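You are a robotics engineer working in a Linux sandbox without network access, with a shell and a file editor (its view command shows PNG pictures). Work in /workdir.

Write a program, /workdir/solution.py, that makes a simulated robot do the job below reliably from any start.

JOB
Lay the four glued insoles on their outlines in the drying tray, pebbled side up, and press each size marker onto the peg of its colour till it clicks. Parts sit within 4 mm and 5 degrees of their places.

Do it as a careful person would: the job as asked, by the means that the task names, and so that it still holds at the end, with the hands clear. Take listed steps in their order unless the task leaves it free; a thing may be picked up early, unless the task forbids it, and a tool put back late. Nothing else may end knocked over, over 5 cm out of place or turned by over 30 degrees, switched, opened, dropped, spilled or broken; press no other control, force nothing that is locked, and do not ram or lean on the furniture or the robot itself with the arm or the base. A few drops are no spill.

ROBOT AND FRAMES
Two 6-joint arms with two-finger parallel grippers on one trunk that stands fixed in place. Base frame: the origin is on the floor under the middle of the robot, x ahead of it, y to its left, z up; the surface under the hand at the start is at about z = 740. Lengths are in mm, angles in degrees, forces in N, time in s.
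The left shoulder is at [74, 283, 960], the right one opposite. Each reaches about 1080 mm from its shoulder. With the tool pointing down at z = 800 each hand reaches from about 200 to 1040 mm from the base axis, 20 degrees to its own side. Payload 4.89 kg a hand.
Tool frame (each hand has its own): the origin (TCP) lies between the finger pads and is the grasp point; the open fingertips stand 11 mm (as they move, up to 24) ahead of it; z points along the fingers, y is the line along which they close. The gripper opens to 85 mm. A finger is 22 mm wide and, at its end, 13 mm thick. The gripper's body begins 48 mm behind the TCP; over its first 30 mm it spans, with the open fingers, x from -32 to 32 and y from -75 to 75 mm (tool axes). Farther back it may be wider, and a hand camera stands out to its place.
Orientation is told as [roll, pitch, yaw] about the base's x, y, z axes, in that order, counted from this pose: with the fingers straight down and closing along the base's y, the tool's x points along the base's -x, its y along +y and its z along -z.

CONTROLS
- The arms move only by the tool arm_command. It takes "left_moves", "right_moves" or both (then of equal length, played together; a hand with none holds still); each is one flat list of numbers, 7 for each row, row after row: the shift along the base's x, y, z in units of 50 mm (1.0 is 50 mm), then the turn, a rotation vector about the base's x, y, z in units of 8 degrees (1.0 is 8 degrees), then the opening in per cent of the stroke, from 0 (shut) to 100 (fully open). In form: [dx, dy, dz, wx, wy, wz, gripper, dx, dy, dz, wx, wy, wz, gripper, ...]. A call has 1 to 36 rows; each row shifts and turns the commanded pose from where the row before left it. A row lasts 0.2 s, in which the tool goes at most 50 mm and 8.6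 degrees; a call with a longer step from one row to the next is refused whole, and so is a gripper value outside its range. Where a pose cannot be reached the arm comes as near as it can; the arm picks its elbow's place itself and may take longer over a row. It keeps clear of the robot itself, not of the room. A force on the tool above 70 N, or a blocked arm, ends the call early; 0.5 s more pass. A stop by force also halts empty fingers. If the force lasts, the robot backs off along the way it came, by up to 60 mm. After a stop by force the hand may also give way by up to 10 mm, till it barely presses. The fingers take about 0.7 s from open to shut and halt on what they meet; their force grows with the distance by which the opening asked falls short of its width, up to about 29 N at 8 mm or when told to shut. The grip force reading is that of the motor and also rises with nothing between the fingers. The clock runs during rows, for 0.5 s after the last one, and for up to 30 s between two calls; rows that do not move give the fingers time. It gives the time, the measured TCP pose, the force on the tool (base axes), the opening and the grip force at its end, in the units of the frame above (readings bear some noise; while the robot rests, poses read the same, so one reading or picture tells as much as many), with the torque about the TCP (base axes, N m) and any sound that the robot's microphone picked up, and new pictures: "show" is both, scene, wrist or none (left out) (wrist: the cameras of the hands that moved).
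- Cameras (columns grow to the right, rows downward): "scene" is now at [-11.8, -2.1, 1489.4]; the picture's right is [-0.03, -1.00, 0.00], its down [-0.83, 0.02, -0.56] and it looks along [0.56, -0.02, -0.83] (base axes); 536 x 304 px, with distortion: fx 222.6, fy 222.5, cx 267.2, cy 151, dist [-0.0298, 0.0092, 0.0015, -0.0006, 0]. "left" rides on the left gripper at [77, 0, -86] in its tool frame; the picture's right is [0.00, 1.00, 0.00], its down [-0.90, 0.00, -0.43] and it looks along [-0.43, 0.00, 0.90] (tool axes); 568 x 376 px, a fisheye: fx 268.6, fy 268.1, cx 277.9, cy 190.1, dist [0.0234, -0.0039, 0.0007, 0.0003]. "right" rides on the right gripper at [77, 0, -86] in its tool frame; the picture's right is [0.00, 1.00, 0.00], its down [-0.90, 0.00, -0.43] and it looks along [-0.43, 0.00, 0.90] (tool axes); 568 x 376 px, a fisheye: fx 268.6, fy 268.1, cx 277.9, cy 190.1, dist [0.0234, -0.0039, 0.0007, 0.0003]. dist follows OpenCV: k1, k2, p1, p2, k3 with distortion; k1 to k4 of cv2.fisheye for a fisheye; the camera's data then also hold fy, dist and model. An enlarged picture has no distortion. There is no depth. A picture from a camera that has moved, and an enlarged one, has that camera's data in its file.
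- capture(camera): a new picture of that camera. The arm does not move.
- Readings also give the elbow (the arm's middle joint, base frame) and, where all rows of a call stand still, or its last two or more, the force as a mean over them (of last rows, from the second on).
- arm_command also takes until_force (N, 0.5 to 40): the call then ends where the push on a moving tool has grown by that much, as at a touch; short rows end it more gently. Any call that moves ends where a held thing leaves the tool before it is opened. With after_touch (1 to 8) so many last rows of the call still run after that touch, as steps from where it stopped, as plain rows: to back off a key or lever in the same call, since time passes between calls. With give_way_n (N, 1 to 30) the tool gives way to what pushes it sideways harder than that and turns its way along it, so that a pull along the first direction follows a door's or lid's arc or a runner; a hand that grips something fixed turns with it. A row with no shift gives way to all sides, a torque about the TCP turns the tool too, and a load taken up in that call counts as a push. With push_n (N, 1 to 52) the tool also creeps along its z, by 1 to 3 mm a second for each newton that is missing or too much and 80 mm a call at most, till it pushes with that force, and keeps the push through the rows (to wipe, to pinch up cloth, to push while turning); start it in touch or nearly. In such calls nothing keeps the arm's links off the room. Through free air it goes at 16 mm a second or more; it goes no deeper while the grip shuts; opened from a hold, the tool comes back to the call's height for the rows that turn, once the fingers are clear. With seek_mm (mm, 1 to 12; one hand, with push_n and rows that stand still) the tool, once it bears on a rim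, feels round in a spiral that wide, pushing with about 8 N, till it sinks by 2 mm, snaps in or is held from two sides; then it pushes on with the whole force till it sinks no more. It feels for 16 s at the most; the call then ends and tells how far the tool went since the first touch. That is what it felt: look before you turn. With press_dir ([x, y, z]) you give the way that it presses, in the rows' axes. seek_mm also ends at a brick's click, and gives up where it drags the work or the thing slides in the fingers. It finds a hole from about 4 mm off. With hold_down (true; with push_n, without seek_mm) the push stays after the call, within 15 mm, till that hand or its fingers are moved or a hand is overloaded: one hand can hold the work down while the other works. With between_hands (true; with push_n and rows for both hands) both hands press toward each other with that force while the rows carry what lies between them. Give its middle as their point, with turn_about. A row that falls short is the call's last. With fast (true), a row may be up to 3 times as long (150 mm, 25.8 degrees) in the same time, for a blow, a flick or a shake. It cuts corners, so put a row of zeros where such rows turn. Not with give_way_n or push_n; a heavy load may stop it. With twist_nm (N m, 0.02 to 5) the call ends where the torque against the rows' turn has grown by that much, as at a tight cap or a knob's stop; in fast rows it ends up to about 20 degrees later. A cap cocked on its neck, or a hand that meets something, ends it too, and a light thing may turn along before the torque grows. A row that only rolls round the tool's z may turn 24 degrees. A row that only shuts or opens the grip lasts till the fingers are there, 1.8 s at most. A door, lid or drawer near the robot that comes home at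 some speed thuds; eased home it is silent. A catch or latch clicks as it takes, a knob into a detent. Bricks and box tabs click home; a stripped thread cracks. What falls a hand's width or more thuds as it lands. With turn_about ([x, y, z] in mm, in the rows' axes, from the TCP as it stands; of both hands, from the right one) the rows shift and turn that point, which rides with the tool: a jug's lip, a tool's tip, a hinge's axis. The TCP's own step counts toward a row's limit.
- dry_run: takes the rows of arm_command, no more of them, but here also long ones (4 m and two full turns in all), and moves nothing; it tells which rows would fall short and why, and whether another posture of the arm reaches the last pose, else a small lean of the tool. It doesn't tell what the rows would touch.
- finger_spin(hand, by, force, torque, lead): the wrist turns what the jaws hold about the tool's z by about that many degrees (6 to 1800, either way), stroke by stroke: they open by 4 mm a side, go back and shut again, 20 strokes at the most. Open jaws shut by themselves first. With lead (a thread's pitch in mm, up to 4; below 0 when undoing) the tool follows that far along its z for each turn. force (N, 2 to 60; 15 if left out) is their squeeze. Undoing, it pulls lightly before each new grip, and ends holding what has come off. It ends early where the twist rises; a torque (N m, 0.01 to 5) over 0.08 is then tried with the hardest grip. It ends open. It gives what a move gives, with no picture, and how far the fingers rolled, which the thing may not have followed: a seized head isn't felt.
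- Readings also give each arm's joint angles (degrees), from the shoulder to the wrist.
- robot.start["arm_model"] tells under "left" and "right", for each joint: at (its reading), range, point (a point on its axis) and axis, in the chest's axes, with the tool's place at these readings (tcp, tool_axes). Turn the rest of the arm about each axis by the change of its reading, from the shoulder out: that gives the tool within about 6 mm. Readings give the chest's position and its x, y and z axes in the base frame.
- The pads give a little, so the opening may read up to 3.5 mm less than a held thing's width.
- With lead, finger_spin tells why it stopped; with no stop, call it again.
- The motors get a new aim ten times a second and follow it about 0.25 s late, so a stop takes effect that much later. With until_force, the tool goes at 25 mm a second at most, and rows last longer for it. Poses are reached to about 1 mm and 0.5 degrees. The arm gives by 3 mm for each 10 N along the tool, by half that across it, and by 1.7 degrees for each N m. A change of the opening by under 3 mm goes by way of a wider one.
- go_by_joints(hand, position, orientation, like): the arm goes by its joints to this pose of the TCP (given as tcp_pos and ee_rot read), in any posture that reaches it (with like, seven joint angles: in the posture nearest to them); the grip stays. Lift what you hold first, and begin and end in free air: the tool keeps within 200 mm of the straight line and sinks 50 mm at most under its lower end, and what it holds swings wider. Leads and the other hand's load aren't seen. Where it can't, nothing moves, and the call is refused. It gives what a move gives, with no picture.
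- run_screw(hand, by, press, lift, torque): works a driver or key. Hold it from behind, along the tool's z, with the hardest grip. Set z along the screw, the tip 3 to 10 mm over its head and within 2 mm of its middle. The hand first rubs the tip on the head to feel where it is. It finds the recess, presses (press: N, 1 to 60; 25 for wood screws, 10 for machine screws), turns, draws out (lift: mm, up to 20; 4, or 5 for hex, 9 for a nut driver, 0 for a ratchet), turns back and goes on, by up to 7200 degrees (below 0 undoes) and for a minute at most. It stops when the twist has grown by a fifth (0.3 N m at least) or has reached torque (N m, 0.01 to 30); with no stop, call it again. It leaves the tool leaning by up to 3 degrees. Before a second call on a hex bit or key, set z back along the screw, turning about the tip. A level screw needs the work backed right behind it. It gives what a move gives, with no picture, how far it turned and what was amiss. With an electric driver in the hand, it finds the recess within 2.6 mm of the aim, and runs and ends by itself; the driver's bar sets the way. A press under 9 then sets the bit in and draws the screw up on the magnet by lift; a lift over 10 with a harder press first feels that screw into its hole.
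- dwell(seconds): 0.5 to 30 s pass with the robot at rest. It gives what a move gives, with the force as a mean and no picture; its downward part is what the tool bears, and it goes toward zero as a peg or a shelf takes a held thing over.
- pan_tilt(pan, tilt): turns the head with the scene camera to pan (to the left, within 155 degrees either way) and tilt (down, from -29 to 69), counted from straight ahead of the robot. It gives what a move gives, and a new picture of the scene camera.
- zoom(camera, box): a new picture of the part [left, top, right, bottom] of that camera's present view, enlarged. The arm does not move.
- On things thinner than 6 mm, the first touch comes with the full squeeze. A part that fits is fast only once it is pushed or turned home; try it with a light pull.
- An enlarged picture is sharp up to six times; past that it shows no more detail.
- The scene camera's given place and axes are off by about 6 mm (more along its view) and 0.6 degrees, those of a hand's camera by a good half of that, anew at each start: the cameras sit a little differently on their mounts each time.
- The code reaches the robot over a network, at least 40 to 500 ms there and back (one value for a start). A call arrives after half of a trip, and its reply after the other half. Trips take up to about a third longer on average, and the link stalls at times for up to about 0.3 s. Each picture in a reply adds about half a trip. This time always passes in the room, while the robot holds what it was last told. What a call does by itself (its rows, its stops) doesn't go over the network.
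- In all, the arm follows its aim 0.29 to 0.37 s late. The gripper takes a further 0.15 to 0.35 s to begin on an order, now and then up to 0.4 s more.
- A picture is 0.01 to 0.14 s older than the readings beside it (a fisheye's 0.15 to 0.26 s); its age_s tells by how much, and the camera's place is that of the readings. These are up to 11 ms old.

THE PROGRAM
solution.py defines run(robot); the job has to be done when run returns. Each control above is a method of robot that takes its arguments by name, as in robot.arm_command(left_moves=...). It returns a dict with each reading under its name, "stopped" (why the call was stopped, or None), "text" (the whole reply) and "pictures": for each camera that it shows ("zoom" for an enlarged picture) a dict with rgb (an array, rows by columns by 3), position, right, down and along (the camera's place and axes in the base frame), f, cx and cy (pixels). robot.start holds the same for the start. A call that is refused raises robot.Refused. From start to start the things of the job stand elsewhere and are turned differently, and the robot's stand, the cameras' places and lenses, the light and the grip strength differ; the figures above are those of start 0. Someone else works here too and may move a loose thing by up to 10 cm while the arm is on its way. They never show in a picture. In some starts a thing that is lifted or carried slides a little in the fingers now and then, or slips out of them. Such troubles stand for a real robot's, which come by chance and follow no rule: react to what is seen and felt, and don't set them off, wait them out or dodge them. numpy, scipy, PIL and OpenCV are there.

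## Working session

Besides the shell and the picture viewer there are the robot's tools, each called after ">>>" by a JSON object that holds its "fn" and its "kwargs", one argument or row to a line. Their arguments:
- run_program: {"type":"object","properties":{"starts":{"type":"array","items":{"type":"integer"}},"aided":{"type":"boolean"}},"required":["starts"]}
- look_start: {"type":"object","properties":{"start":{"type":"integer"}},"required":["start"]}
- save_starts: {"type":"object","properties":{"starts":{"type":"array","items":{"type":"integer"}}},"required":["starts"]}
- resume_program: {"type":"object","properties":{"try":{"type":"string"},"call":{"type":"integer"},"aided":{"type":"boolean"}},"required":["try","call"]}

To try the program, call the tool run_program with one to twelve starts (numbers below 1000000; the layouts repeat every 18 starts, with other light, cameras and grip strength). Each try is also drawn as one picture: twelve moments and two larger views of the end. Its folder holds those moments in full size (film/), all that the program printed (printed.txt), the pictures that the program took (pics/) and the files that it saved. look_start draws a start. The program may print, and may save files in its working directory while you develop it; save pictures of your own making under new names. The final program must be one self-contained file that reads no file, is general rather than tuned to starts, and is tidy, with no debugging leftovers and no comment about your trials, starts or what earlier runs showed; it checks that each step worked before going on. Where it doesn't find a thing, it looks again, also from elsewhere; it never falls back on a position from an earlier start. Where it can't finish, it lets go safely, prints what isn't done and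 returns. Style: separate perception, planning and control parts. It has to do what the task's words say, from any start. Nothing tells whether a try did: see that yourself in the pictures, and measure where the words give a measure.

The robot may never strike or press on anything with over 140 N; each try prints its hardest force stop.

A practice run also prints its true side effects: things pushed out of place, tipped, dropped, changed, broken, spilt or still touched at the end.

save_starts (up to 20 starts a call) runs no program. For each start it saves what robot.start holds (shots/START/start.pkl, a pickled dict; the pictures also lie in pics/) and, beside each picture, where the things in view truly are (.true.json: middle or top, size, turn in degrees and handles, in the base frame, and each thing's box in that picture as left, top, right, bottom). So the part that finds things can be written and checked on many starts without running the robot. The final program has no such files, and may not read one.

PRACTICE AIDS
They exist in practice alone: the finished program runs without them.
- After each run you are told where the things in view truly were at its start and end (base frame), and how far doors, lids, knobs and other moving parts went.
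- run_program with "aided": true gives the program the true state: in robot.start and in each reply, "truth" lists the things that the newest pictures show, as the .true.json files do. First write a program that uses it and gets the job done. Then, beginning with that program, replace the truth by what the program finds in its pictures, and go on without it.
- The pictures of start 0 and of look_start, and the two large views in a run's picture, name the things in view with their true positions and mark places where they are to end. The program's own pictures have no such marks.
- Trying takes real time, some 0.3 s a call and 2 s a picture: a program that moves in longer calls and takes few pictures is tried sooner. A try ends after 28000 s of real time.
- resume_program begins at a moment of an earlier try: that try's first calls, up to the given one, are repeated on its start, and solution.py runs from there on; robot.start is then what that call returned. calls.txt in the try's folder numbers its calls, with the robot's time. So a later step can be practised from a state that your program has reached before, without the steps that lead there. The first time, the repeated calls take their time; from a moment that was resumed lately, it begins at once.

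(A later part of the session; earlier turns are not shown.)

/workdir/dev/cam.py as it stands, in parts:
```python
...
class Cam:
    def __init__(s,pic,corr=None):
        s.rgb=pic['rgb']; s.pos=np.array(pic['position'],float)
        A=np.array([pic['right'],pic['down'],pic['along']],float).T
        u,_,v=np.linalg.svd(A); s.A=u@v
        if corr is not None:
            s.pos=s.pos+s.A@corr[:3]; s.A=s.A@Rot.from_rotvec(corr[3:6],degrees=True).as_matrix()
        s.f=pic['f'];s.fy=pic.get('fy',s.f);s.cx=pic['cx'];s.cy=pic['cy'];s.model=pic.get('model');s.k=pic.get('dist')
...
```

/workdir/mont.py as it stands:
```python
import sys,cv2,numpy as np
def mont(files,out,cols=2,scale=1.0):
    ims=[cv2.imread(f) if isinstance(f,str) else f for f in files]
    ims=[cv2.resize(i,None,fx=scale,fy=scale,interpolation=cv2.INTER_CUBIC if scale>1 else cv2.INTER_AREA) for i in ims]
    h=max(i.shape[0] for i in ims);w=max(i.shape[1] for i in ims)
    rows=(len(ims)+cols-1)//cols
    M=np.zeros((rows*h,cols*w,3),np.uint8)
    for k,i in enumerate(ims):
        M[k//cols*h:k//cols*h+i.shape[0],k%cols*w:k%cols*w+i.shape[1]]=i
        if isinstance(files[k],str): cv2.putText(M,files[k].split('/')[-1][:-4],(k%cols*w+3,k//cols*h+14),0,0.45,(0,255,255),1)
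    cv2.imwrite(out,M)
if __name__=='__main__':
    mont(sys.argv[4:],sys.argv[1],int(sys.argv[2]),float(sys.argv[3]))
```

View /workdir/pics/a.png

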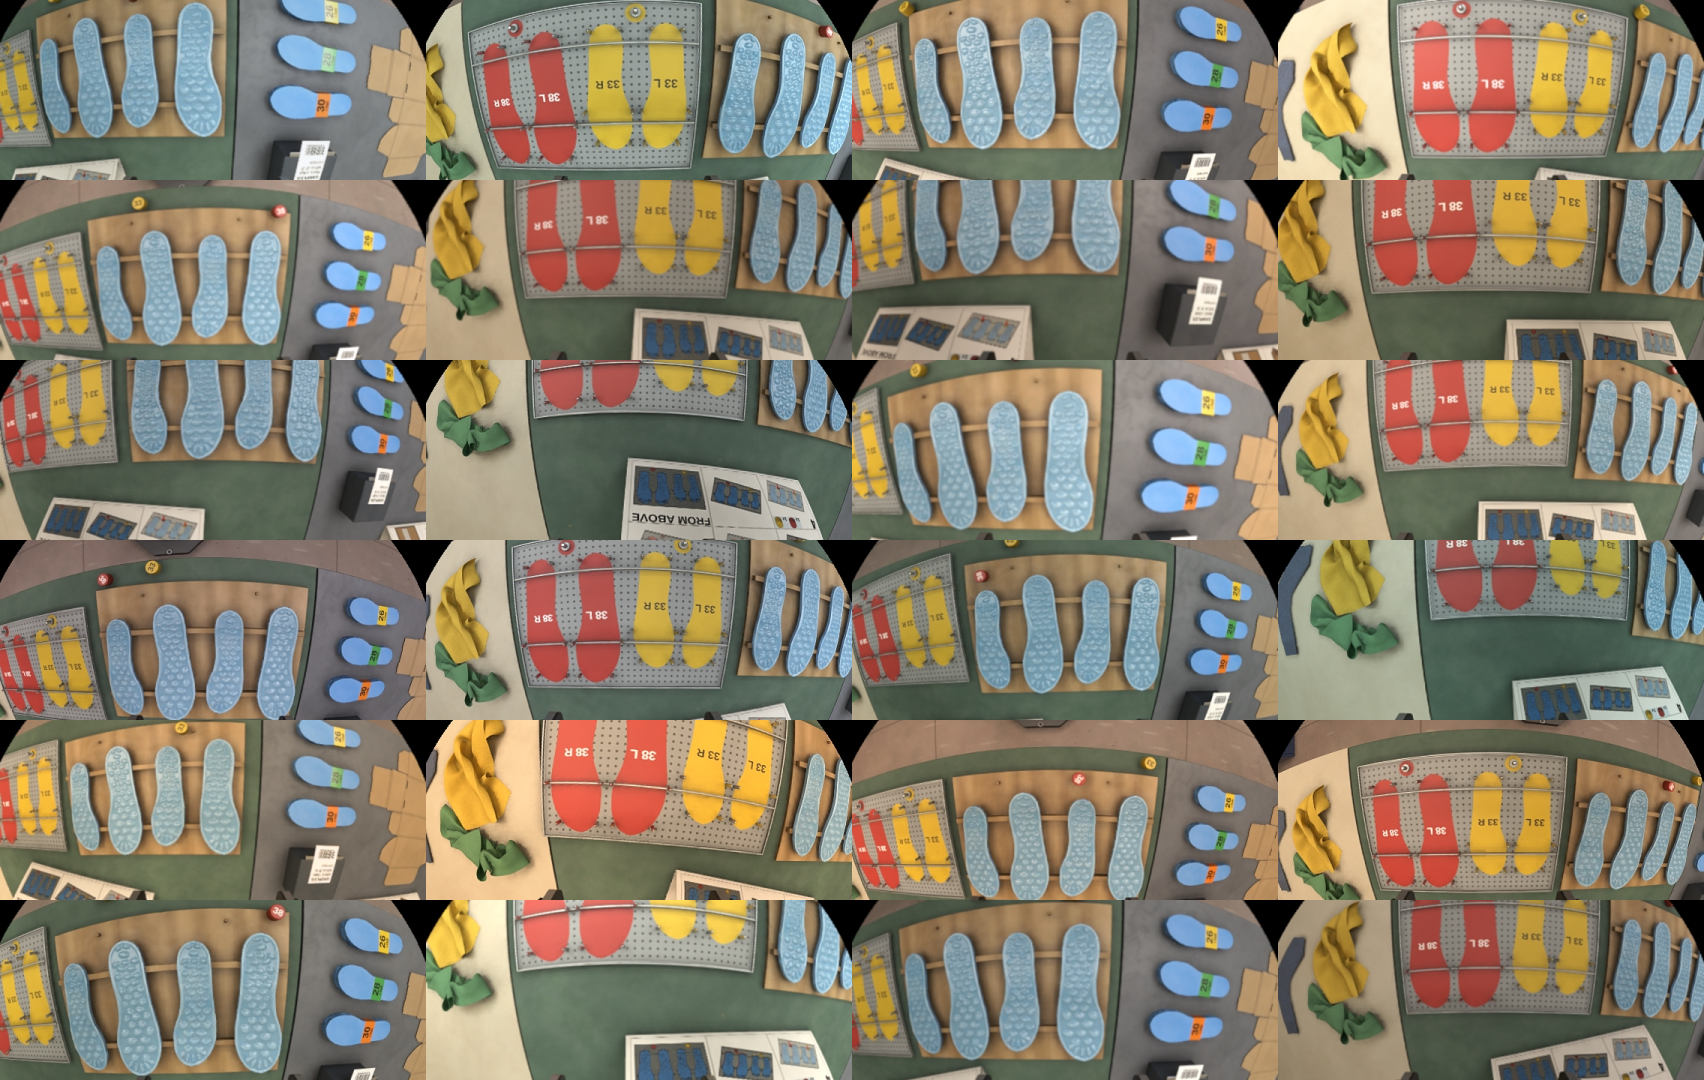

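```bash
cd /workdir/dev; cat > p0_head.py <<'E'
"""Lay four glued insoles on their outlines in the drying tray, then click the size markers onto their pegs.

The order is the leaflet's: small insoles, large insoles, markers. Lengths are in mm, angles in degrees,
and poses are 4x4 frames in the robot's base axes.
"""
from dataclasses import dataclass, field
from functools import lru_cache
from itertools import product

import cv2
import numpy as np
from scipy import ndimage
from scipy.interpolate import CubicSpline
from scipy.optimize import least_squares
from scipy.spatial.transform import Rotation


class Setback(Exception):
    """A step did not work; the hand has to get clear, and the step may be tried again."""


# ======================================================================================================
# Geometry
# ======================================================================================================

X, Y, Z = np.eye(3)
inverse = np.linalg.inv
norm = np.linalg.norm


def unit(vector):
    return vector / norm(vector, axis=-1, keepdims=True)


def wrapped(degrees):
    return (degrees + 180) % 360 - 180


def frame(position=(0, 0, 0), turn=(0, 0, 0)):
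    """A pose from a position and a rotation vector."""
    pose = np.eye(4)
    pose[:3, :3] = Rotation.from_rotvec(np.radians(turn)).as_matrix()
    pose[:3, 3] = position
    return pose


def frame_of_axes(position, x, y, z):
    pose = frame(position)
    pose[:3, :3] = Rotation.from_matrix(np.column_stack([x, y, z])).as_matrix()
    return pose


def origin(pose):
    return pose[:3, 3]


def shifted(pose, offset):
    return frame(offset) @ pose


def at_height(pose, z):
    return shifted(pose, (z - pose[2, 3]) * Z)


def mapped(pose, points):
    return np.asarray(points, float) @ pose[:3, :3].T + origin(pose)


def lifted(points, z=0.0):
    """Points of a plane as points in space."""
    points = np.asarray(points, float)
    return np.concatenate([points, np.zeros(points.shape[:-1] + (1,)) + np.asarray(z)[..., None]], -1)


def heading(pose):
    return np.degrees(np.arctan2(pose[1, 0], pose[0, 0]))


def tilt(pose):
    return np.degrees(np.arccos(np.clip(pose[2, 2], -1, 1)))


def turn_between(start, end):
    return Rotation.from_matrix(end[:3, :3] @ start[:3, :3].T).as_rotvec(degrees=True)


def is_near(first, second, distance, angle):
    return norm(origin(first) - origin(second)) <= distance and norm(turn_between(first, second)) <= angle


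def rectangle(half_x, half_y, centre=(0, 0)):
    return np.array([[-1, -1], [1, -1], [1, 1], [-1, 1]]) * (half_x, half_y) + np.asarray(centre, float)


def circle(radius, centre=(0, 0), count=48):
    angles = np.linspace(0, 2 * np.pi, count, endpoint=False)
    return radius * np.column_stack([np.cos(angles), np.sin(angles)]) + centre


def grid(*axes):
    return np.stack(np.meshgrid(*axes, indexing="ij"), -1)


def box_surface(low, high, step):
    """Points on the faces of a box."""
    points = grid(*[np.linspace(a, b, int(np.ceil(abs(b - a) / step)) + 1) for a, b in zip(low, high)])
    return points[(np.isclose(points, low) | np.isclose(points, high)).any(-1)]


def fill(canvas, cells, value):
    """Paint a polygon given in the canvas's own (row, column) indices."""
    cv2.fillPoly(canvas, [np.round(cells[:, ::-1] * 16).astype(np.int32)], value, shift=4)


# ======================================================================================================
# Shapes of the parts and of the hand
# ======================================================================================================

NOMINAL_TABLE_Z = 740.0

# Insole frame: the middle of its underside, y toward the toe. The knots outline the large left one.
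INSOLE_KNOTS = [
    (2.6, -120.1), (12.2, -116.7), (20.1, -109.6), (24.9, -100.4), (27.7, -90.1), (27.9, -71.4),
    (26.2, -50.7), (24.0, -30.0), (24.7, -9.4), (28.7, 11.1), (36.0, 30.6), (40.8, 50.6),
    (41.1, 71.2), (38.5, 89.7), (34.6, 99.6), (29.7, 108.8), (21.8, 115.8), (12.5, 119.9),
    (2.4, 119.6), (-7.0, 115.8), (-15.7, 110.0), (-22.9, 102.1), (-28.9, 93.2), (-35.2, 79.9),
    (-40.4, 60.0), (-41.4, 39.4), (-40.0, 18.9), (-37.0, -1.6), (-34.5, -22.4), (-32.6, -43.2),
    (-31.5, -64.0), (-30.2, -84.8), (-28.0, -96.8), (-23.7, -106.5), (-16.9, -114.6), (-7.7, -119.4)]
INSOLE_PINS = [(-27.6, 103.6), (37.6, 103.6), (-45.9, 38.5), (42.9, 38.5), (-27.1, -110.0), (24.9, -110.0)]
INSOLE_EDGE_HEIGHT = 7.2
INSOLE_HEIGHT = 9.0

# Tray frame: the middle of its floor, x from the yellow pair to the red pair, y toward the toes.
TRAY_HALF = (205.0, 145.0)
TRAY_FLOOR = 6.0
TRAY_RIM_TOP = 11.0
TRAY_RAIL_TOP = 7.0
TRAY_RAILS = (-78.0, 52.0)
TRAY_PIN_TOP = 21.0
TRAY_DOT_PITCH = 12.0
PEGS = {"yellow": (-104.1, -125.0), "red": (95.5, -125.0)}
PEG_DISC_RADIUS = 15.0
PEG_SEAT = 6.0
PEG_TOP = 20.0

# Board frame: the middle of its upper face. It looks the same from both ends, so its rails and dowels
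# are listed for both.
BOARD_HALF = (205.0, 145.0)
BOARD_THICKNESS = 8.0
BOARD_RAILS = (-75.0, -55.0, 55.0, 75.0)
BOARD_DOWELS = list(product((-103.0, 103.0), (-125.0, 125.0)))
BOARD_RAIL_TOP = 12.0

# Marker frame: its middle, z toward the numbered end.
MARKER_RADIUS = 12.0
MARKER_HALF_HEIGHT = 11.0
MARKER_RIMS = np.vstack([lifted(circle(radius), z) for radius, z in ((12, -11), (12, 9.8), (10.9, 11))])


@dataclass(frozen=True)
class Insole:
    name: str
    colour: str
    scale: float
    mirror: int
    place: tuple

    @lru_cache
    def contour(self, count=144):
        """Points round the edge and their outward normals."""
        knots = np.array(INSOLE_KNOTS + INSOLE_KNOTS[:1])
        spline = CubicSpline(np.linspace(0, 1, len(knots)), knots, bc_type="periodic")
        steps = np.arange(count) / count
        flip = np.array([self.mirror, 1])
        return spline(steps) * self.scale * flip, unit(spline(steps, 1)[:, ::-1] * (1, -1)) * flip

    def outline(self, margin=0.0):
        points, normals = self.contour()
        return points + margin * normals

    def pins(self):
        return np.array(INSOLE_PINS) * self.scale * (self.mirror, 1) + self.place

    def seat(self, tray):
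        """Its pose when it lies on the rails over its outline."""
        return tray @ frame((*self.place, TRAY_RAIL_TOP))


INSOLES = (
    Insole("small right insole", "yellow", 0.868, -1, (-58.8, -3.0)),
    Insole("small left insole", "yellow", 0.868, 1, (-149.2, -3.0)),
    Insole("large left insole", "red", 1.0, 1, (44.9, 13.0)),
    Insole("large right insole", "red", 1.0, -1, (146.1, 13.0)))


def marker_seat(tray, colour):
    return tray @ frame((*PEGS[colour], PEG_SEAT + MARKER_HALF_HEIGHT))


STROKE = 85.0
FINGER_HALF_WIDTH = 11.0
FINGER_THICKNESS = 13.0
FINGERS_DOWN = frame(turn=180 * Y)
CAMERA_IN_TOOL = np.array([77.0, 0.0, -86.0])
HAND_BODY = np.vstack([
    box_surface((-20, -75, -48), (20, 75, -14), 10),
    box_surface((-40, -75, -150), (40, 75, -48), 15),
    box_surface((50, -35, -120), (105, 35, -68), 15),
    box_surface((-65, -65, -300), (65, 65, -150), 25)])


def tip_reach(opening):
    """How far the fingertips stand ahead of the TCP."""
    return float(np.interp(opening, (0, 24, 40, 52, 62, 72, 85), (23.9, 24.0, 22.5, 20.6, 18.5, 15.5, 10.9)))


def finger_points(opening, step=3.0):
    tip = tip_reach(opening)
    points = box_surface((-FINGER_HALF_WIDTH, opening / 2, tip - 38),
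                         (FINGER_HALF_WIDTH, opening / 2 + FINGER_THICKNESS, tip), step)
    return [points, points * (1, -1, 1)]


def gripper_blocks(opening):
    """Convex pieces that cover what a hand camera sees of its own gripper."""
    knuckle = box_surface((-19, opening / 2 - 4, -50), (19, opening / 2 + 32, tip_reach(opening) - 36), 10)
    link = box_surface((-20, 28, -70), (20, 75, -22), 10)
    palm = box_surface((-36, -45, -75), (36, 45, -50), 10)
    return finger_points(opening, 8) + [part * (1, side, 1) for part in (knuckle, link) for side in (1, -1)] + [palm]


E
cat > p1_perception.py <<'E'
# ======================================================================================================
# Perception
# ======================================================================================================

# Surface colours as log(red / green) and log(blue / green), counted from the grey of the tray's floor.
COLOURS = {"grey": (0.0, 0.0), "blue": (-0.20, 0.13), "green": (-0.16, -0.11), "wood": (0.18, -0.25),
           "yellow": (0.18, -0.80), "red": (0.80, -0.12)}
LABEL = {name: index for index, name in enumerate(COLOURS)}
UNSEEN = len(COLOURS)


@dataclass
class CameraFix:
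    """What has been learnt of a camera: how it sits on its mount, and its colour cast."""
    mount: np.ndarray = field(default_factory=frame)
    cast: np.ndarray = field(default_factory=lambda: np.array([0.035, -0.08]))
    calibrated: bool = False


class View:
    """A picture with its camera's geometry."""

    def __init__(self, picture, fix):
        self.picture = picture
        self.rgb = np.asarray(picture["rgb"], np.float32)
        self.cast = fix.cast
        self.stated = frame_of_axes(picture["position"], picture["right"], picture["down"], picture["along"])
        self.pose = self.stated @ fix.mount
        self.clear = np.ones(self.rgb.shape[:2], np.uint8)
        if picture.get("model") == "fisheye":
            rows, columns = np.indices(self.clear.shape)
            self.clear[np.hypot(columns - picture["cx"], rows - picture["cy"]) > 1.1 * picture["f"]] = 0

    def project(self, points, camera=None):
        """The pixels (column, row) at which points appear."""
        camera = self.pose if camera is None else camera
        local = (np.asarray(points, float) - origin(camera)) @ camera[:3, :3]
        picture, model = self.picture, self.picture.get("model")
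        if model == "fisheye":
            k = picture["dist"]
            off_axis = np.hypot(local[..., 0], local[..., 1]) + 1e-9
            angle = np.arctan2(off_axis, local[..., 2])
            spread = angle * np.polyval([k[3], k[2], k[1], k[0], 1], angle ** 2) / off_axis
            x, y = local[..., 0] * spread, local[..., 1] * spread
        else:
            depth = np.maximum(local[..., 2], 1.0)
            x, y = local[..., 0] / depth, local[..., 1] / depth
            if model == "radial":
                k1, k2, p1, p2, k3 = picture["dist"]
                r2 = x * x + y * y
                spread = np.polyval([k3, k2, k1, 1], r2)
                x, y = (x * spread + 2 * p1 * x * y + p2 * (r2 + 2 * x * x),
                        y * spread + p1 * (r2 + 2 * y * y) + 2 * p2 * x * y)
        return np.stack([picture["f"] * x + picture["cx"], picture.get("fy", picture["f"]) * y + picture["cy"]], -1)

    def pixel_size(self, point):
        return norm(point - origin(self.pose), axis=-1) / self.picture["f"]

    def hide(self, points):
        """Leave out of all later searches whatever a convex body covers."""
        hull = cv2.convexHull(np.clip(self.project(points), -5000, 5000).astype(np.float32))[:, 0]
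        fill(self.clear, hull[:, ::-1], 0)

    def sample(self, points):
        """The colours at a two-dimensional array of points, and which of them are in sight."""
        pixels = np.clip(self.project(points), -1e4, 1e4).astype(np.float32)
        rgb = cv2.remap(self.rgb, pixels, None, cv2.INTER_LINEAR, borderMode=cv2.BORDER_REPLICATE)
        return rgb, cv2.remap(self.clear, pixels, None, cv2.INTER_NEAREST) > 0

    def chroma(self, rgb):
        logs = np.log(rgb + 8)
        return logs[..., [0, 2]] - logs[..., [1]] - self.cast

    def classify(self, rgb, seen=True):
        chroma = self.chroma(rgb)
        labels = np.argmin([np.square(chroma - colour).sum(-1) for colour in COLOURS.values()], axis=0)
        return np.where(seen & (rgb.max(-1) > 30), labels, UNSEEN)

    def labels(self, points):
        return self.classify(*self.sample(points))

    def box_round(self, points):
        """The part of this view, as [left, top, right, bottom], that holds the points."""
        pixels = self.project(points).reshape(-1, 2)
        size = np.array(self.clear.shape[::-1])
        low = np.clip(pixels.min(0), 0, size - 40)
        return [int(value) for value in (*low, *np.clip(pixels.max(0), low + 40, size))]


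def refined(guess, misfit, slack, noise):
    """The pose near a guess with the least misfit; slack tells how far each of its six values may stray."""
    def pose_of(values):
        return guess @ frame(values[:3] * slack[:3], values[3:] * slack[3:])

    def residuals(values):
        errors = misfit(pose_of(values)) / noise
        return np.concatenate([np.sign(errors) * np.sqrt(4 * np.log1p(errors ** 2 / 4)), values])

    slack = np.asarray(slack, float)
    return pose_of(least_squares(residuals, np.full(6, 1e-3), method="lm", x_scale=1.0, max_nfev=200, ftol=1e-5).x)


# ---- Flat colour patterns ----------------------------------------------------------------------------
# A pattern is a list of (polygons, the colours expected in them); later entries cover earlier ones.

def all_but(*names):
    return [name for name in COLOURS if name not in names]


TRAY_PATTERN = (
    [([rectangle(*TRAY_HALF)], ["grey"])]
    + [([insole.outline(1) + insole.place for insole in INSOLES if insole.colour == colour], [colour, "blue"])
       for colour in PEGS]
    + [([circle(PEG_DISC_RADIUS, peg)], [colour]) for colour, peg in PEGS.items()])
BOARD_PATTERN = [([rectangle(BOARD_HALF[0] + 20, BOARD_HALF[1] + 20)], all_but("wood")),
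                 ([rectangle(*BOARD_HALF)], ["wood", "blue", "yellow", "red"])]


def insole_pattern(insole):
    return [([insole.outline(9)], all_but("blue")), ([insole.outline()], ["blue"])]


@dataclass
class Match:
    pose: np.ndarray
    agreement: float
    in_sight: float


def match_pattern(view, pattern, centre, span, yaws, cell, count=1):
    """The best level poses for a pattern within span (x, y) of a centre, each at a place of its own."""
    half = int(max(norm(polygon, axis=1).max() for polygons, _ in pattern for polygon in polygons) / cell) + 1
    steps = np.ceil(np.broadcast_to(span, 2) / cell).astype(int)
    labels = view.labels(lifted(grid(*[np.arange(-n - half, n + half + 1) * cell for n in steps])) + centre)
    votes = [np.float32([1 if name in expected else -1 for name in COLOURS] + [0])[labels] for _, expected in pattern]

    def stencil(yaw):
        regions = np.full((2 * half + 1,) * 2, -1, np.int16)
        for index, (polygons, _) in enumerate(pattern):
            for polygon in polygons:
                fill(regions, mapped(frame(turn=yaw * Z), lifted(polygon))[:, :2] / cell + half, index)
        return [np.float32(regions == index) for index in range(len(pattern))]

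    def score_map(masks):
        return sum(cv2.matchTemplate(vote, mask, cv2.TM_CCORR) for vote, mask in zip(votes, masks))

    scores = np.array([score_map(stencil(yaw)) for yaw in yaws])
    matches, apart = [], int(25 / cell)
    for _ in range(count):
        turn, row, column = np.unravel_index(np.argmax(scores), scores.shape)
        covered = sum(stencil(yaws[turn])) > 0
        seen = labels[row:row + 2 * half + 1, column:column + 2 * half + 1][covered] != UNSEEN
        position = centre + lifted(((row, column) - steps) * cell)
        matches.append(Match(frame(position, yaws[turn] * Z), scores[turn, row, column] / max(seen.sum(), 1), seen.mean()))
        alike = np.abs(wrapped(np.asarray(yaws) - yaws[turn])) < 45
        scores[alike, max(row - apart, 0):row + apart + 1, max(column - apart, 0):column + apart + 1] = -1e9
    return matches


def match_near(view, pattern, guess):
    """A pattern's pose, where it is known to within a finger's width."""
    rough = match_pattern(view, pattern, origin(guess), 21, heading(guess) + np.arange(-4, 4.1, 2), 3.0)[0].pose
    return match_pattern(view, pattern, origin(rough), 4.5, heading(rough) + np.arange(-1.5, 1.6, 0.5), 1.5)[0]


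def match_anywhere(view, pattern, centre, span):
    return match_near(view, pattern, match_pattern(view, pattern, centre, span, np.arange(0, 360, 4), 6.0)[0].pose)


# ---- Tray and board ----------------------------------------------------------------------------------

@lru_cache
def tray_dots():
    """The dots of the tray's floor that stand well clear of everything else."""
    dots = grid(np.arange(-16, 17), np.arange(-11, 12)).reshape(-1, 2) * TRAY_DOT_PITCH
    keep_off = [insole.outline(5) + insole.place for insole in INSOLES]
    keep_off += [circle(PEG_DISC_RADIUS + 4, peg) for peg in PEGS.values()]
    keep_off += [circle(8, pin) for insole in INSOLES for pin in insole.pins()]
    keep_off += [rectangle(TRAY_HALF[0], 7, (0, y)) for y in TRAY_RAILS]
    return np.array([dot for dot in dots
                     if all(cv2.pointPolygonTest(np.float32(area), tuple(dot), False) < 0 for area in keep_off)])


def spot_dots(view, tray):
    """Pair the floor's dots with the dark spots seen next to where they should be: (dots, pixels)."""
    corner = -np.array(TRAY_HALF)
    rgb, seen = view.sample(mapped(tray, lifted(grid(*[np.arange(-half, half + 1) for half in TRAY_HALF]))))
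    light = np.log(rgb.mean(-1) + 8)
    darkness = ndimage.gaussian_filter(light, 3.2) - ndimage.gaussian_filter(light, 1.3)
    smooth = cv2.GaussianBlur(rgb, (0, 0), 1.5)
    on_floor = ndimage.binary_erosion(seen & (norm(view.chroma(smooth), axis=-1) < 0.2), iterations=3)
    dots, spots = [], []
    for dot in tray_dots():
        low = (dot - corner).astype(int) - 5
        window = darkness[low[0]:low[0] + 11, low[1]:low[1] + 11]
        peak = np.array(np.unravel_index(np.argmax(window), window.shape))
        row, column = low + peak
        if peak.min() == 0 or peak.max() == 10 or window.max() < 0.03 or not on_floor[row, column]:
            continue
        d = darkness[row - 1:row + 2, column - 1:column + 2]
        cross = (d[2, 2] + d[0, 0] - d[2, 0] - d[0, 2]) / 4
        bend = np.array([[d[2, 1] + d[0, 1] - 2 * d[1, 1], cross], [cross, d[1, 2] + d[1, 0] - 2 * d[1, 1]]])
        sharpest, flattest = np.linalg.eigvalsh(bend)
        if flattest < 0.4 * sharpest:
            dots.append(dot)
            spots.append(corner + (row, column) - np.linalg.solve(bend, [d[2, 1] - d[0, 1], d[1, 2] - d[1, 0]]) / 2)
    return lifted(np.reshape(dots, (-1, 2))), view.project(mapped(tray, lifted(np.reshape(spots, (-1, 2)))))


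@dataclass
class TraySighting:
    view: View
    dots: np.ndarray
    pixels: np.ndarray

    def misfit(self, tray, camera=None):
        return (self.view.project(mapped(tray, self.dots), camera) - self.pixels).ravel()

    def level_pose(self, guess):
        return refined(guess, self.misfit, (50, 50, 0, 0, 0, 10), 0.3)


def sight_dots(view, rough):
    """Lock on to the floor's dots, from the middle of those in sight outward."""
    pose = rough
    for radius in (80, 160, 500, 500):
        dots, pixels = spot_dots(view, pose)
        if len(dots) < 25:
            return None
        distance = norm(dots - np.median(dots, axis=0), axis=1)
        inner = distance <= max(radius, np.sort(distance)[20])
        pose = refined(pose, TraySighting(view, dots[inner], pixels[inner]).misfit, (5, 5, 4, 0.5, 0.5, 1), 0.4)
    errors = norm(TraySighting(view, dots, pixels).misfit(pose).reshape(-1, 2), axis=1)
    good = errors < 0.7
    return TraySighting(view, dots[good], pixels[good]) if good.sum() >= max(25, 0.6 * len(dots)) else None


def find_tray(view, last):
    """The tray's exact pose and its sighting in a hand camera's view, or None."""
    for search in (lambda: match_near(view, TRAY_PATTERN, last),
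                   lambda: match_anywhere(view, TRAY_PATTERN, origin(last), 150)):
        match = search()
        sighting = match.agreement > 0.62 and match.in_sight > 0.25 and sight_dots(view, match.pose)
        if sighting:
            return sighting.level_pose(match.pose), sighting
    return None


def find_board(view, last):
    for search in (lambda: match_near(view, BOARD_PATTERN, last),
                   lambda: match_anywhere(view, BOARD_PATTERN, origin(last), 150)):
        match = search()
        if match.agreement > 0.85 and match.in_sight > 0.6:
            return match.pose
    return None


def floor_cast(view, tray):
    """A camera's colour cast, read off the tray's grey floor."""
    rgb, seen = view.sample(mapped(tray, lifted(tray_dots()))[None])
    chroma = view.chroma(rgb[seen & (rgb.max(-1) > 45)])
    neutral = chroma[norm(chroma, axis=1) < 0.22]
    return view.cast + np.median(neutral, axis=0) if len(neutral) > 15 else view.cast


def solve_mount(sightings, tray):
    """How a hand camera sits on its mount, from several sightings of the resting tray: (mount, misfit)."""
    def residuals(values):
        mount, pose = frame(values[:3], values[3:6]), tray @ frame((*values[6:8], 0), values[8] * Z)
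        return [s.misfit(pose, s.view.stated @ mount) for s in sightings]

    values = least_squares(lambda v: np.concatenate(residuals(v) + [v[:6] / (10, 10, 10, 1, 1, 1)]),
                           np.zeros(9), loss="soft_l1", f_scale=0.5).x
    return frame(values[:3], values[3:6]), max(np.median(np.abs(errors)) for errors in residuals(values))


# ---- Insoles -----------------------------------------------------------------------------------------

@dataclass
class InsoleFit:
    pose: np.ndarray
    support: float


def insole_silhouette(view, insole, pose):
    """The insole's edge as the camera sees it: the lower edge where the side faces it, else the upper."""
    points, normals = insole.contour()
    camera = mapped(inverse(pose), origin(view.pose))
    facing = ((camera[:2] - points) * normals).sum(1) > 0
    return lifted(points, np.where(facing, 0.0, INSOLE_EDGE_HEIGHT)), lifted(normals)


def blue_edges(view, points, normals, reach):
    """Where blue ends along each normal: (offsets, whether an edge was found, whether it is in sight)."""
    step = 0.25
    offsets = np.arange(-reach - 2, reach + 2 + step / 2, step)
    rgb, seen = view.sample(points[:, None] + normals[:, None] * offsets[:, None])
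    chroma = view.chroma(rgb)
    blue = ndimage.gaussian_filter1d(np.clip(chroma[..., 1] - chroma[..., 0], -0.3, 0.36), 2, axis=1)
    fall = -np.gradient(blue, axis=1)[:, 7:-7]
    inside, outside = blue[:, :-14], blue[:, 14:]
    usable = seen[:, :-14] & seen[:, 7:-7] & seen[:, 14:]
    strength = np.where(usable & (inside > 0.17) & (outside < 0.2) & (inside - outside > 0.13), fall, 0)
    best = np.argmax(strength * np.exp(-0.5 * (offsets[7:-7] / reach) ** 2), axis=1)
    weights = np.maximum(fall, 0) * (np.abs(np.arange(fall.shape[1]) - best[:, None]) <= 4) + 1e-9
    found = strength[np.arange(len(best)), best] > 0.005
    return weights @ offsets[7:-7] / weights.sum(1), found, usable[:, usable.shape[1] // 2]


def fit_insole(views, insole, guess, slack, reaches=(8, 4, 2.5, 2)):
    """Fit the insole's edge to one or more views. Support is the share of its visible edge that fits."""
    def edge_misfit(view, pose, reach):
        local, normals = insole_silhouette(view, insole, pose)
        points, normals = mapped(pose, local), normals @ pose[:3, :3].T
        offsets, found, in_sight = blue_edges(view, points, normals, reach)
        pixels = view.project(points + normals * offsets[:, None])[found]
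        along = view.project(points + np.cross(pose[:3, 2], normals)) - view.project(points)
        across = (unit(along[:, ::-1] * (1, -1)) * view.pixel_size(points)[:, None])[found]
        return (lambda p: ((view.project(mapped(p, local[found])) - pixels) * across).sum(1)), in_sight.sum()

    pose = guess
    for reach in reaches:
        misfits, visible = zip(*[edge_misfit(view, pose, reach) for view in views])
        pose = refined(guess, lambda p: np.concatenate([misfit(p) for misfit in misfits]), slack, max(reach / 4, 0.5))
    support = min((np.abs(misfit(pose)) < 0.9).sum() / max(count, 50) for misfit, count in zip(misfits, visible))
    return InsoleFit(pose, support)


LYING_SLACK = (15, 15, 6, 2, 4, 8)
HELD_SLACK = (1.5, 6, 3, 4, 1, 3)


def find_insole(view, insole, centre, span, table_z):
    """Search an area for one insole by its size and handedness."""
    level = np.array([*centre[:2], table_z + 27])
    matches = match_pattern(view, insole_pattern(insole), level, span, np.arange(0, 360, 5), 4.0, count=4)
    fits = [fit_insole([view], insole, shifted(match.pose, -INSOLE_EDGE_HEIGHT * Z), LYING_SLACK)
            for match in matches if match.agreement > 0.3 and match.in_sight > 0.6]
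    fits = [fit for fit in fits if -6 < fit.pose[2, 3] - table_z < 42]
    return max(fits, key=lambda fit: fit.support, default=None)


def seat_error(insole, pose, tray):
    """How far an insole is from its seat: (shift, turn, height of its highest end over the rails)."""
    relative = inverse(insole.seat(tray)) @ pose
    return norm(relative[:2, 3]), abs(heading(relative)), mapped(relative, lifted(insole.outline()))[:, 2].max()


# ---- Markers -----------------------------------------------------------------------------------------

def marker_spots(view, colour, centre, span):
    """Marker-sized patches of a colour within span of a centre, the likeliest first."""
    cell = 2.0
    points = lifted(grid(*[np.arange(-half - 40, half + 41, cell) for half in np.broadcast_to(span, 2)])) + centre
    patch = np.float32(view.labels(points) == LABEL[colour])
    radius = norm(grid(*[np.arange(-17, 18) * cell] * 2), axis=-1)
    core, ring = [cv2.filter2D(patch, -1, np.float32(mask / mask.sum()))
                  for mask in (radius <= 14, (radius >= 26) & (radius <= 34))]
    score = ndimage.gaussian_filter(core - 1.5 * ring, 1)
    peaks = (score == ndimage.maximum_filter(score, 11)) & (score > 0.3)
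    return list(points[peaks][np.argsort(-score[peaks])])


SILHOUETTE_WAYS = circle(1, count=32)


class MarkerSighting:
    """A marker's silhouette in an enlarged picture, as its extent in many directions."""

    def __init__(self, view, colour, near):
        self.view, self.colour = view, colour
        self.scale = view.pixel_size(near)
        smooth = cv2.GaussianBlur(view.rgb, (0, 0), 1.2)
        self.painted = np.uint8(view.classify(smooth) == LABEL[colour])
        solid = cv2.morphologyEx(self.painted, cv2.MORPH_CLOSE, self._disc(1.0))
        solid = cv2.morphologyEx(np.uint8(ndimage.binary_fill_holes(solid)), cv2.MORPH_OPEN, self._disc(0.8))
        count, pieces, stats, middles = cv2.connectedComponentsWithStats(solid)
        sized = [i for i in range(1, count) if 300 < stats[i, cv2.CC_STAT_AREA] * self.scale ** 2 < 1500]
        self.found = bool(sized)
        if self.found:
            piece = min(sized, key=lambda i: norm(middles[i] - view.project(near)))
            hull = cv2.convexHull(np.argwhere(pieces == piece)[:, ::-1].astype(np.float32))[:, 0]
            self.extent = (hull @ SILHOUETTE_WAYS.T).max(0)

    def _disc(self, radius):
        return cv2.getStructuringElement(cv2.MORPH_ELLIPSE, (2 * int(radius / self.scale) + 1,) * 2)

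    def misfit(self, pose):
        return ((self.view.project(mapped(pose, MARKER_RIMS)) @ SILHOUETTE_WAYS.T).max(0) - self.extent) * self.scale

    def lettering(self, pose):
        """Evidence that the number is on the pose's upper end (above zero) or on its lower end (below)."""
        facing = unit(origin(self.view.pose) - origin(pose)) @ pose[:3, 2]
        ring = np.array([lifted(circle(radius), np.sign(facing) * MARKER_HALF_HEIGHT) for radius in (6, 7, 8)])
        pixels = self.view.project(mapped(pose, ring)).astype(np.float32)
        ink = 1 - cv2.remap(self.painted, pixels, None, cv2.INTER_NEAREST).mean()
        return np.sign(facing) * max(abs(facing) - 0.15, 0) * np.clip(ink - 0.1, -0.1, 0.1)


def marker_misfit(sightings, pose):
    return np.concatenate([sighting.misfit(pose) for sighting in sightings])


def fit_marker(sightings, guess, slack):
    """A marker's pose near a guess, and its misfit."""
    pose = refined(guess, lambda p: marker_misfit(sightings, p), slack, 0.4)
    return pose, max(np.percentile(np.abs(sighting.misfit(pose)), 70) for sighting in sightings)


def resolve_marker(sightings, near):
    """A marker's pose from views from several sides, however it lies, and its misfit."""
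    slack = (40, 40, 40, 60, 60, 0)
    centred = origin(refined(frame(near), lambda p: marker_misfit(sightings, p), (40, 40, 40, 0, 0, 0), 5.0))
    leans = [(0, 0, 0)] + [angle * way for angle in (45, 90) for way in lifted(circle(1, count=6))]
    fits = [fit_marker(sightings, frame(centred, lean), slack)[0] for lean in leans]
    pose = min(fits, key=lambda p: np.abs(marker_misfit(sightings, p)).sum())
    if sum(sighting.lettering(pose) for sighting in sightings) < 0:
        pose = pose @ frame(turn=180 * X)
    return fit_marker(sightings, pose, slack)


E
cat > t_perc.py <<'E'
import pickle,sys,time,json;sys.path.append('..')
exec(open('p0_head.py').read()+open('p1_perception.py').read())
from mont import mont
np.set_printoptions(precision=2,suppress=True,linewidth=200)
def pr(T): return np.r_[origin(T),heading(T),tilt(T)]
def mk(s,fix):
    v=View(s['pic'],fix);T=frame(s['p']);T[:3,:3]=s['R']
    for b in gripper_blocks(s['opening']): v.hide(mapped(T,b))
    return v
S=pickle.load(open('../runs/004_start0/shots.pkl','rb'));S5=pickle.load(open('../runs/005_start0/shots.pkl','rb'))
fix=CameraFix();tray=frame((545,-190,746),-88*Z);sg=[]
for i in range(10):
    t=time.time();v=mk(S[i],fix);m=match_near(v,TRAY_PATTERN,tray);p,s=find_tray(v,tray);sg.append(s)
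    print(i,pr(m.pose),round(m.agreement,2),round(m.in_sight,2),pr(p),len(s.dots),floor_cast(v,p),round(time.time()-t,2))
for ids in (range(10),(0,4,5,6,8),(1,4,6,7)):
    M,e=solve_mount([sg[i] for i in ids],tray);print(origin(M),turn_between(frame(),M),e)
fix.mount=solve_mount(sg,tray)[0];fix.cast=floor_cast(v,p);tray=p;pickle.dump((fix.mount,fix.cast),open('fix0.pkl','wb'))
for s in S5[4:]+[S[14],S[16],S[18]]:
    v=mk(s,fix);m=match_near(v,TRAY_PATTERN,tray);r=find_tray(v,tray);print(pr(m.pose),round(m.agreement,2),round(m.in_sight,2),r and (pr(r[0]),len(r[1].dots),floor_cast(v,r[0])))
for i in (18,20,22):
    v=mk(S[i],fix);m=match_near(v,BOARD_PATTERN,frame((520,230,748),-90*Z));print('board',pr(m.pose),m.agreement,m.in_sight)
    for ins in INSOLES:
        t=time.time();f=find_insole(v,ins,(515,235),(250,350),740);print(ins.name,f and (pr(f.pose),f.support),round(time.time()-t,2))
for s in S5:
    t=[t for t in s['truth'] if t['name']=='small right insole'][0];g=frame(np.array(t['centre'])+(3,-2,-3),(t['yaw']+2)*Z)
    f=fit_insole([mk(s,fix)],INSOLES[0],g,LYING_SLACK);print(s['tag'],t['centre'],t['yaw'],t['foot_top_z'],pr(f.pose),f.support)
ims=[]
for s in (S[27],S[29],S[31],S[32],S5[4],S5[9]):
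    v=mk(s,fix);im=v.rgb.copy();im[v.clear==0]=im[v.clear==0]*1.5+(60,0,60);ims.append(np.uint8(im.clip(0,255))[...,::-1])
mont(ims,'../pics/a.png',3)
E
python3 t_perc.py
```

```text
0 [ 542. -193.  746.  -89.    0.] 0.81 0.98 [ 541.23 -193.32  746.    -89.2     0.  ] 246 [ 0.04 -0.04] 1.14
1 [ 542. -193.  746.  -89.    0.] 0.8 0.93 [ 541.45 -193.34  746.    -89.21    0.  ] 226 [ 0.03 -0.04] 0.93
2 [ 540.5 -193.   746.   -89.     0. ] 0.78 0.88 [ 540.57 -193.15  746.    -89.26    0.  ] 205 [ 0.03 -0.04] 1.07
3 [ 542.  -193.   746.   -89.5    0. ] 0.78 0.94 [ 541.58 -193.12  746.    -89.21    0.  ] 226 [ 0.03 -0.04] 1.0
4 [ 534.5 -194.5  746.   -89.     0. ] 0.79 0.79 [ 535.14 -194.29  746.    -89.07    0.  ] 186 [ 0.03 -0.04] 0.89
5 [ 534.5 -200.5  746.   -89.     0. ] 0.81 0.81 [ 535.45 -200.61  746.    -89.14    0.  ] 206 [ 0.03 -0.04] 0.87
6 [ 543.5 -199.   746.   -89.     0. ] 0.81 0.68 [ 543.79 -198.32  746.    -89.32    0.  ] 191 [ 0.03 -0.05] 0.87
7 [ 537.5 -202.   746.   -89.     0. ] 0.79 0.89 [ 539.14 -201.92  746.    -89.18    0.  ] 201 [ 0.04 -0.04] 0.87
8 [ 542.  -191.5  746.   -89.     0. ] 0.77 0.85 [ 541.82 -191.88  746.    -89.29    0.  ] 210 [ 0.03 -0.04] 0.86
9 [ 542.  -194.5  746.   -89.5    0. ] 0.75 0.86 [ 541.78 -194.22  746.    -89.08    0.  ] 190 [ 0.03 -0.05] 0.83
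[-4.4  -0.97 -6.05] [-0.06 -0.07  0.02] 0.18055203857551305
[-4.4  -1.   -6.04] [-0.06 -0.06 -0.03] 0.0905853066808362
[-3.96 -0.94 -6.02] [-0.05 -0.19  0.21] 0.06882665832014823
[ 537.28 -197.22  746.    -89.58    0.  ] 0.76 0.45 (array([ 538.17, -197.53,  746.  ,  -89.22,    0.  ]), 77, array([ 0.05, -0.06]))
[ 538.78 -197.22  746.    -89.08    0.  ] 0.82 0.57 (array([ 538.29, -197.52,  746.  ,  -89.2 ,    0.  ]), 127, array([ 0.05, -0.05]))
[ 538.78 -197.22  746.    -89.08    0.  ] 0.84 0.5 (array([ 538.72, -197.56,  746.  ,  -89.21,    0.  ]), 116, array([ 0.05, -0.06]))
[ 538.78 -197.22  746.    -89.08    0.  ] 0.85 0.46 (array([ 538.72, -197.4 ,  746.  ,  -89.2 ,    0.  ]), 110, array([ 0.05, -0.05]))
[ 538.78 -197.22  746.    -89.58    0.  ] 0.84 0.47 (array([ 538.75, -197.4 ,  746.  ,  -89.2 ,    0.  ]), 108, array([ 0.05, -0.05]))
[ 538.78 -197.22  746.    -89.58    0.  ] 0.83 0.75 (array([ 538.5 , -197.57,  746.  ,  -89.21,    0.  ]), 177, array([ 0.05, -0.06]))
[ 538.78 -197.22  746.    -89.08    0.  ] 0.81 0.41 (array([ 538.35, -197.68,  746.  ,  -89.22,    0.  ]), 103, array([ 0.05, -0.06]))
[ 538.78 -197.22  746.    -89.08    0.  ] 0.82 0.4 (array([ 538.68, -197.51,  746.  ,  -89.22,    0.  ]), 84, array([ 0.05, -0.05]))
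[ 538.78 -197.22  746.    -89.58    0.  ] 0.8 0.91 (array([ 538.51, -197.54,  746.  ,  -89.24,    0.  ]), 188, array([ 0.05, -0.05]))
board [515.5 234.5 748.  -89.5   0. ] 0.9012020473149831 0.9016309658023299
small right insole (array([534.92,  79.49, 762.13, -91.16,   1.86]), np.float64(0.9930555555555556)) 0.46
small left insole (array([527.64, 283.  , 760.88, -92.67,   1.2 ]), np.float64(1.0287769784172662)) 0.37
large left insole (array([531.65, 181.48, 760.87, -88.64,   1.45]), np.float64(1.0254237288135593)) 0.36
large right insole (array([531.2 , 389.91, 759.22, -89.84,   2.02]), np.float64(0.8194444444444444)) 0.38
board [515.5 234.5 748.  -90.5   0. ] 0.9112352044399528 0.8775497933107854
small right insole (array([535.21,  80.22, 760.99, -91.02,   1.6 ]), np.float64(1.0)) 0.4
small left insole (array([527.82, 283.66, 761.33, -92.06,   2.63]), np.float64(1.0078740157480315)) 0.42
large left insole (array([530.51, 182.05, 762.6 , -88.59,   2.52]), np.float64(1.0140845070422535)) 0.44
large right insole (array([531.25, 388.42, 762.33, -90.12,   2.17]), np.float64(0.9661016949152542)) 0.42
board [514. 236. 748. -90.   0.] 0.9153930711676891 0.8478826235324184
small right insole (array([534.66,  79.81, 759.71, -90.86,   1.51]), np.float64(0.9513888888888888)) 0.36
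small left insole (array([526.61, 283.93, 761.37, -92.21,   4.41]), np.float64(1.0)) 0.43
large left insole (array([530.69, 182.05, 760.4 , -88.47,   2.76]), np.float64(1.007462686567164)) 0.39
large right insole (array([530.98, 389.19, 760.87, -89.27,   1.97]), np.float64(1.0)) 0.45
pre [535.0, 80.0, 764.0] -91.0 [760.0, 769.0] [534.91  79.47 761.   -91.     1.47] 1.0
pre [535.0, 80.0, 764.0] -91.0 [760.0, 769.0] [535.06  80.16 759.46 -91.12   1.28] 1.0
pre [535.0, 80.0, 764.0] -91.0 [760.0, 769.0] [535.19  79.81 759.18 -91.18   1.35] 0.9701492537313433
held [535.0, 80.0, 764.0] -91.0 [760.0, 769.0] [535.28  79.75 757.52 -91.42   2.88] 1.02
held [535.0, 79.0, 795.0] -91.0 [790.0, 799.0] [535.29  79.14 788.78 -91.3    1.97] 1.0392156862745099
held [536.0, -140.0, 793.0] -90.0 [788.0, 798.0] [ 535.86 -139.66  787.24  -89.72    2.85] 1.06
held [536.0, -140.0, 773.0] -90.0 [768.0, 778.0] [ 536.32 -139.8   767.3   -89.72    2.17] 1.04
held [536.0, -139.0, 762.0] -90.0 [757.0, 767.0] [ 536.23 -139.11  756.52  -90.      1.22] 1.04
rel [536.0, -137.0, 757.0] -90.0 [753.0, 762.0] [ 536.53 -137.07  751.85  -90.11    0.94] 1.0
rel [536.0, -137.0, 757.0] -90.0 [753.0, 762.0] [ 536.23 -137.24  754.66  -90.2     0.46] 1.0
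```

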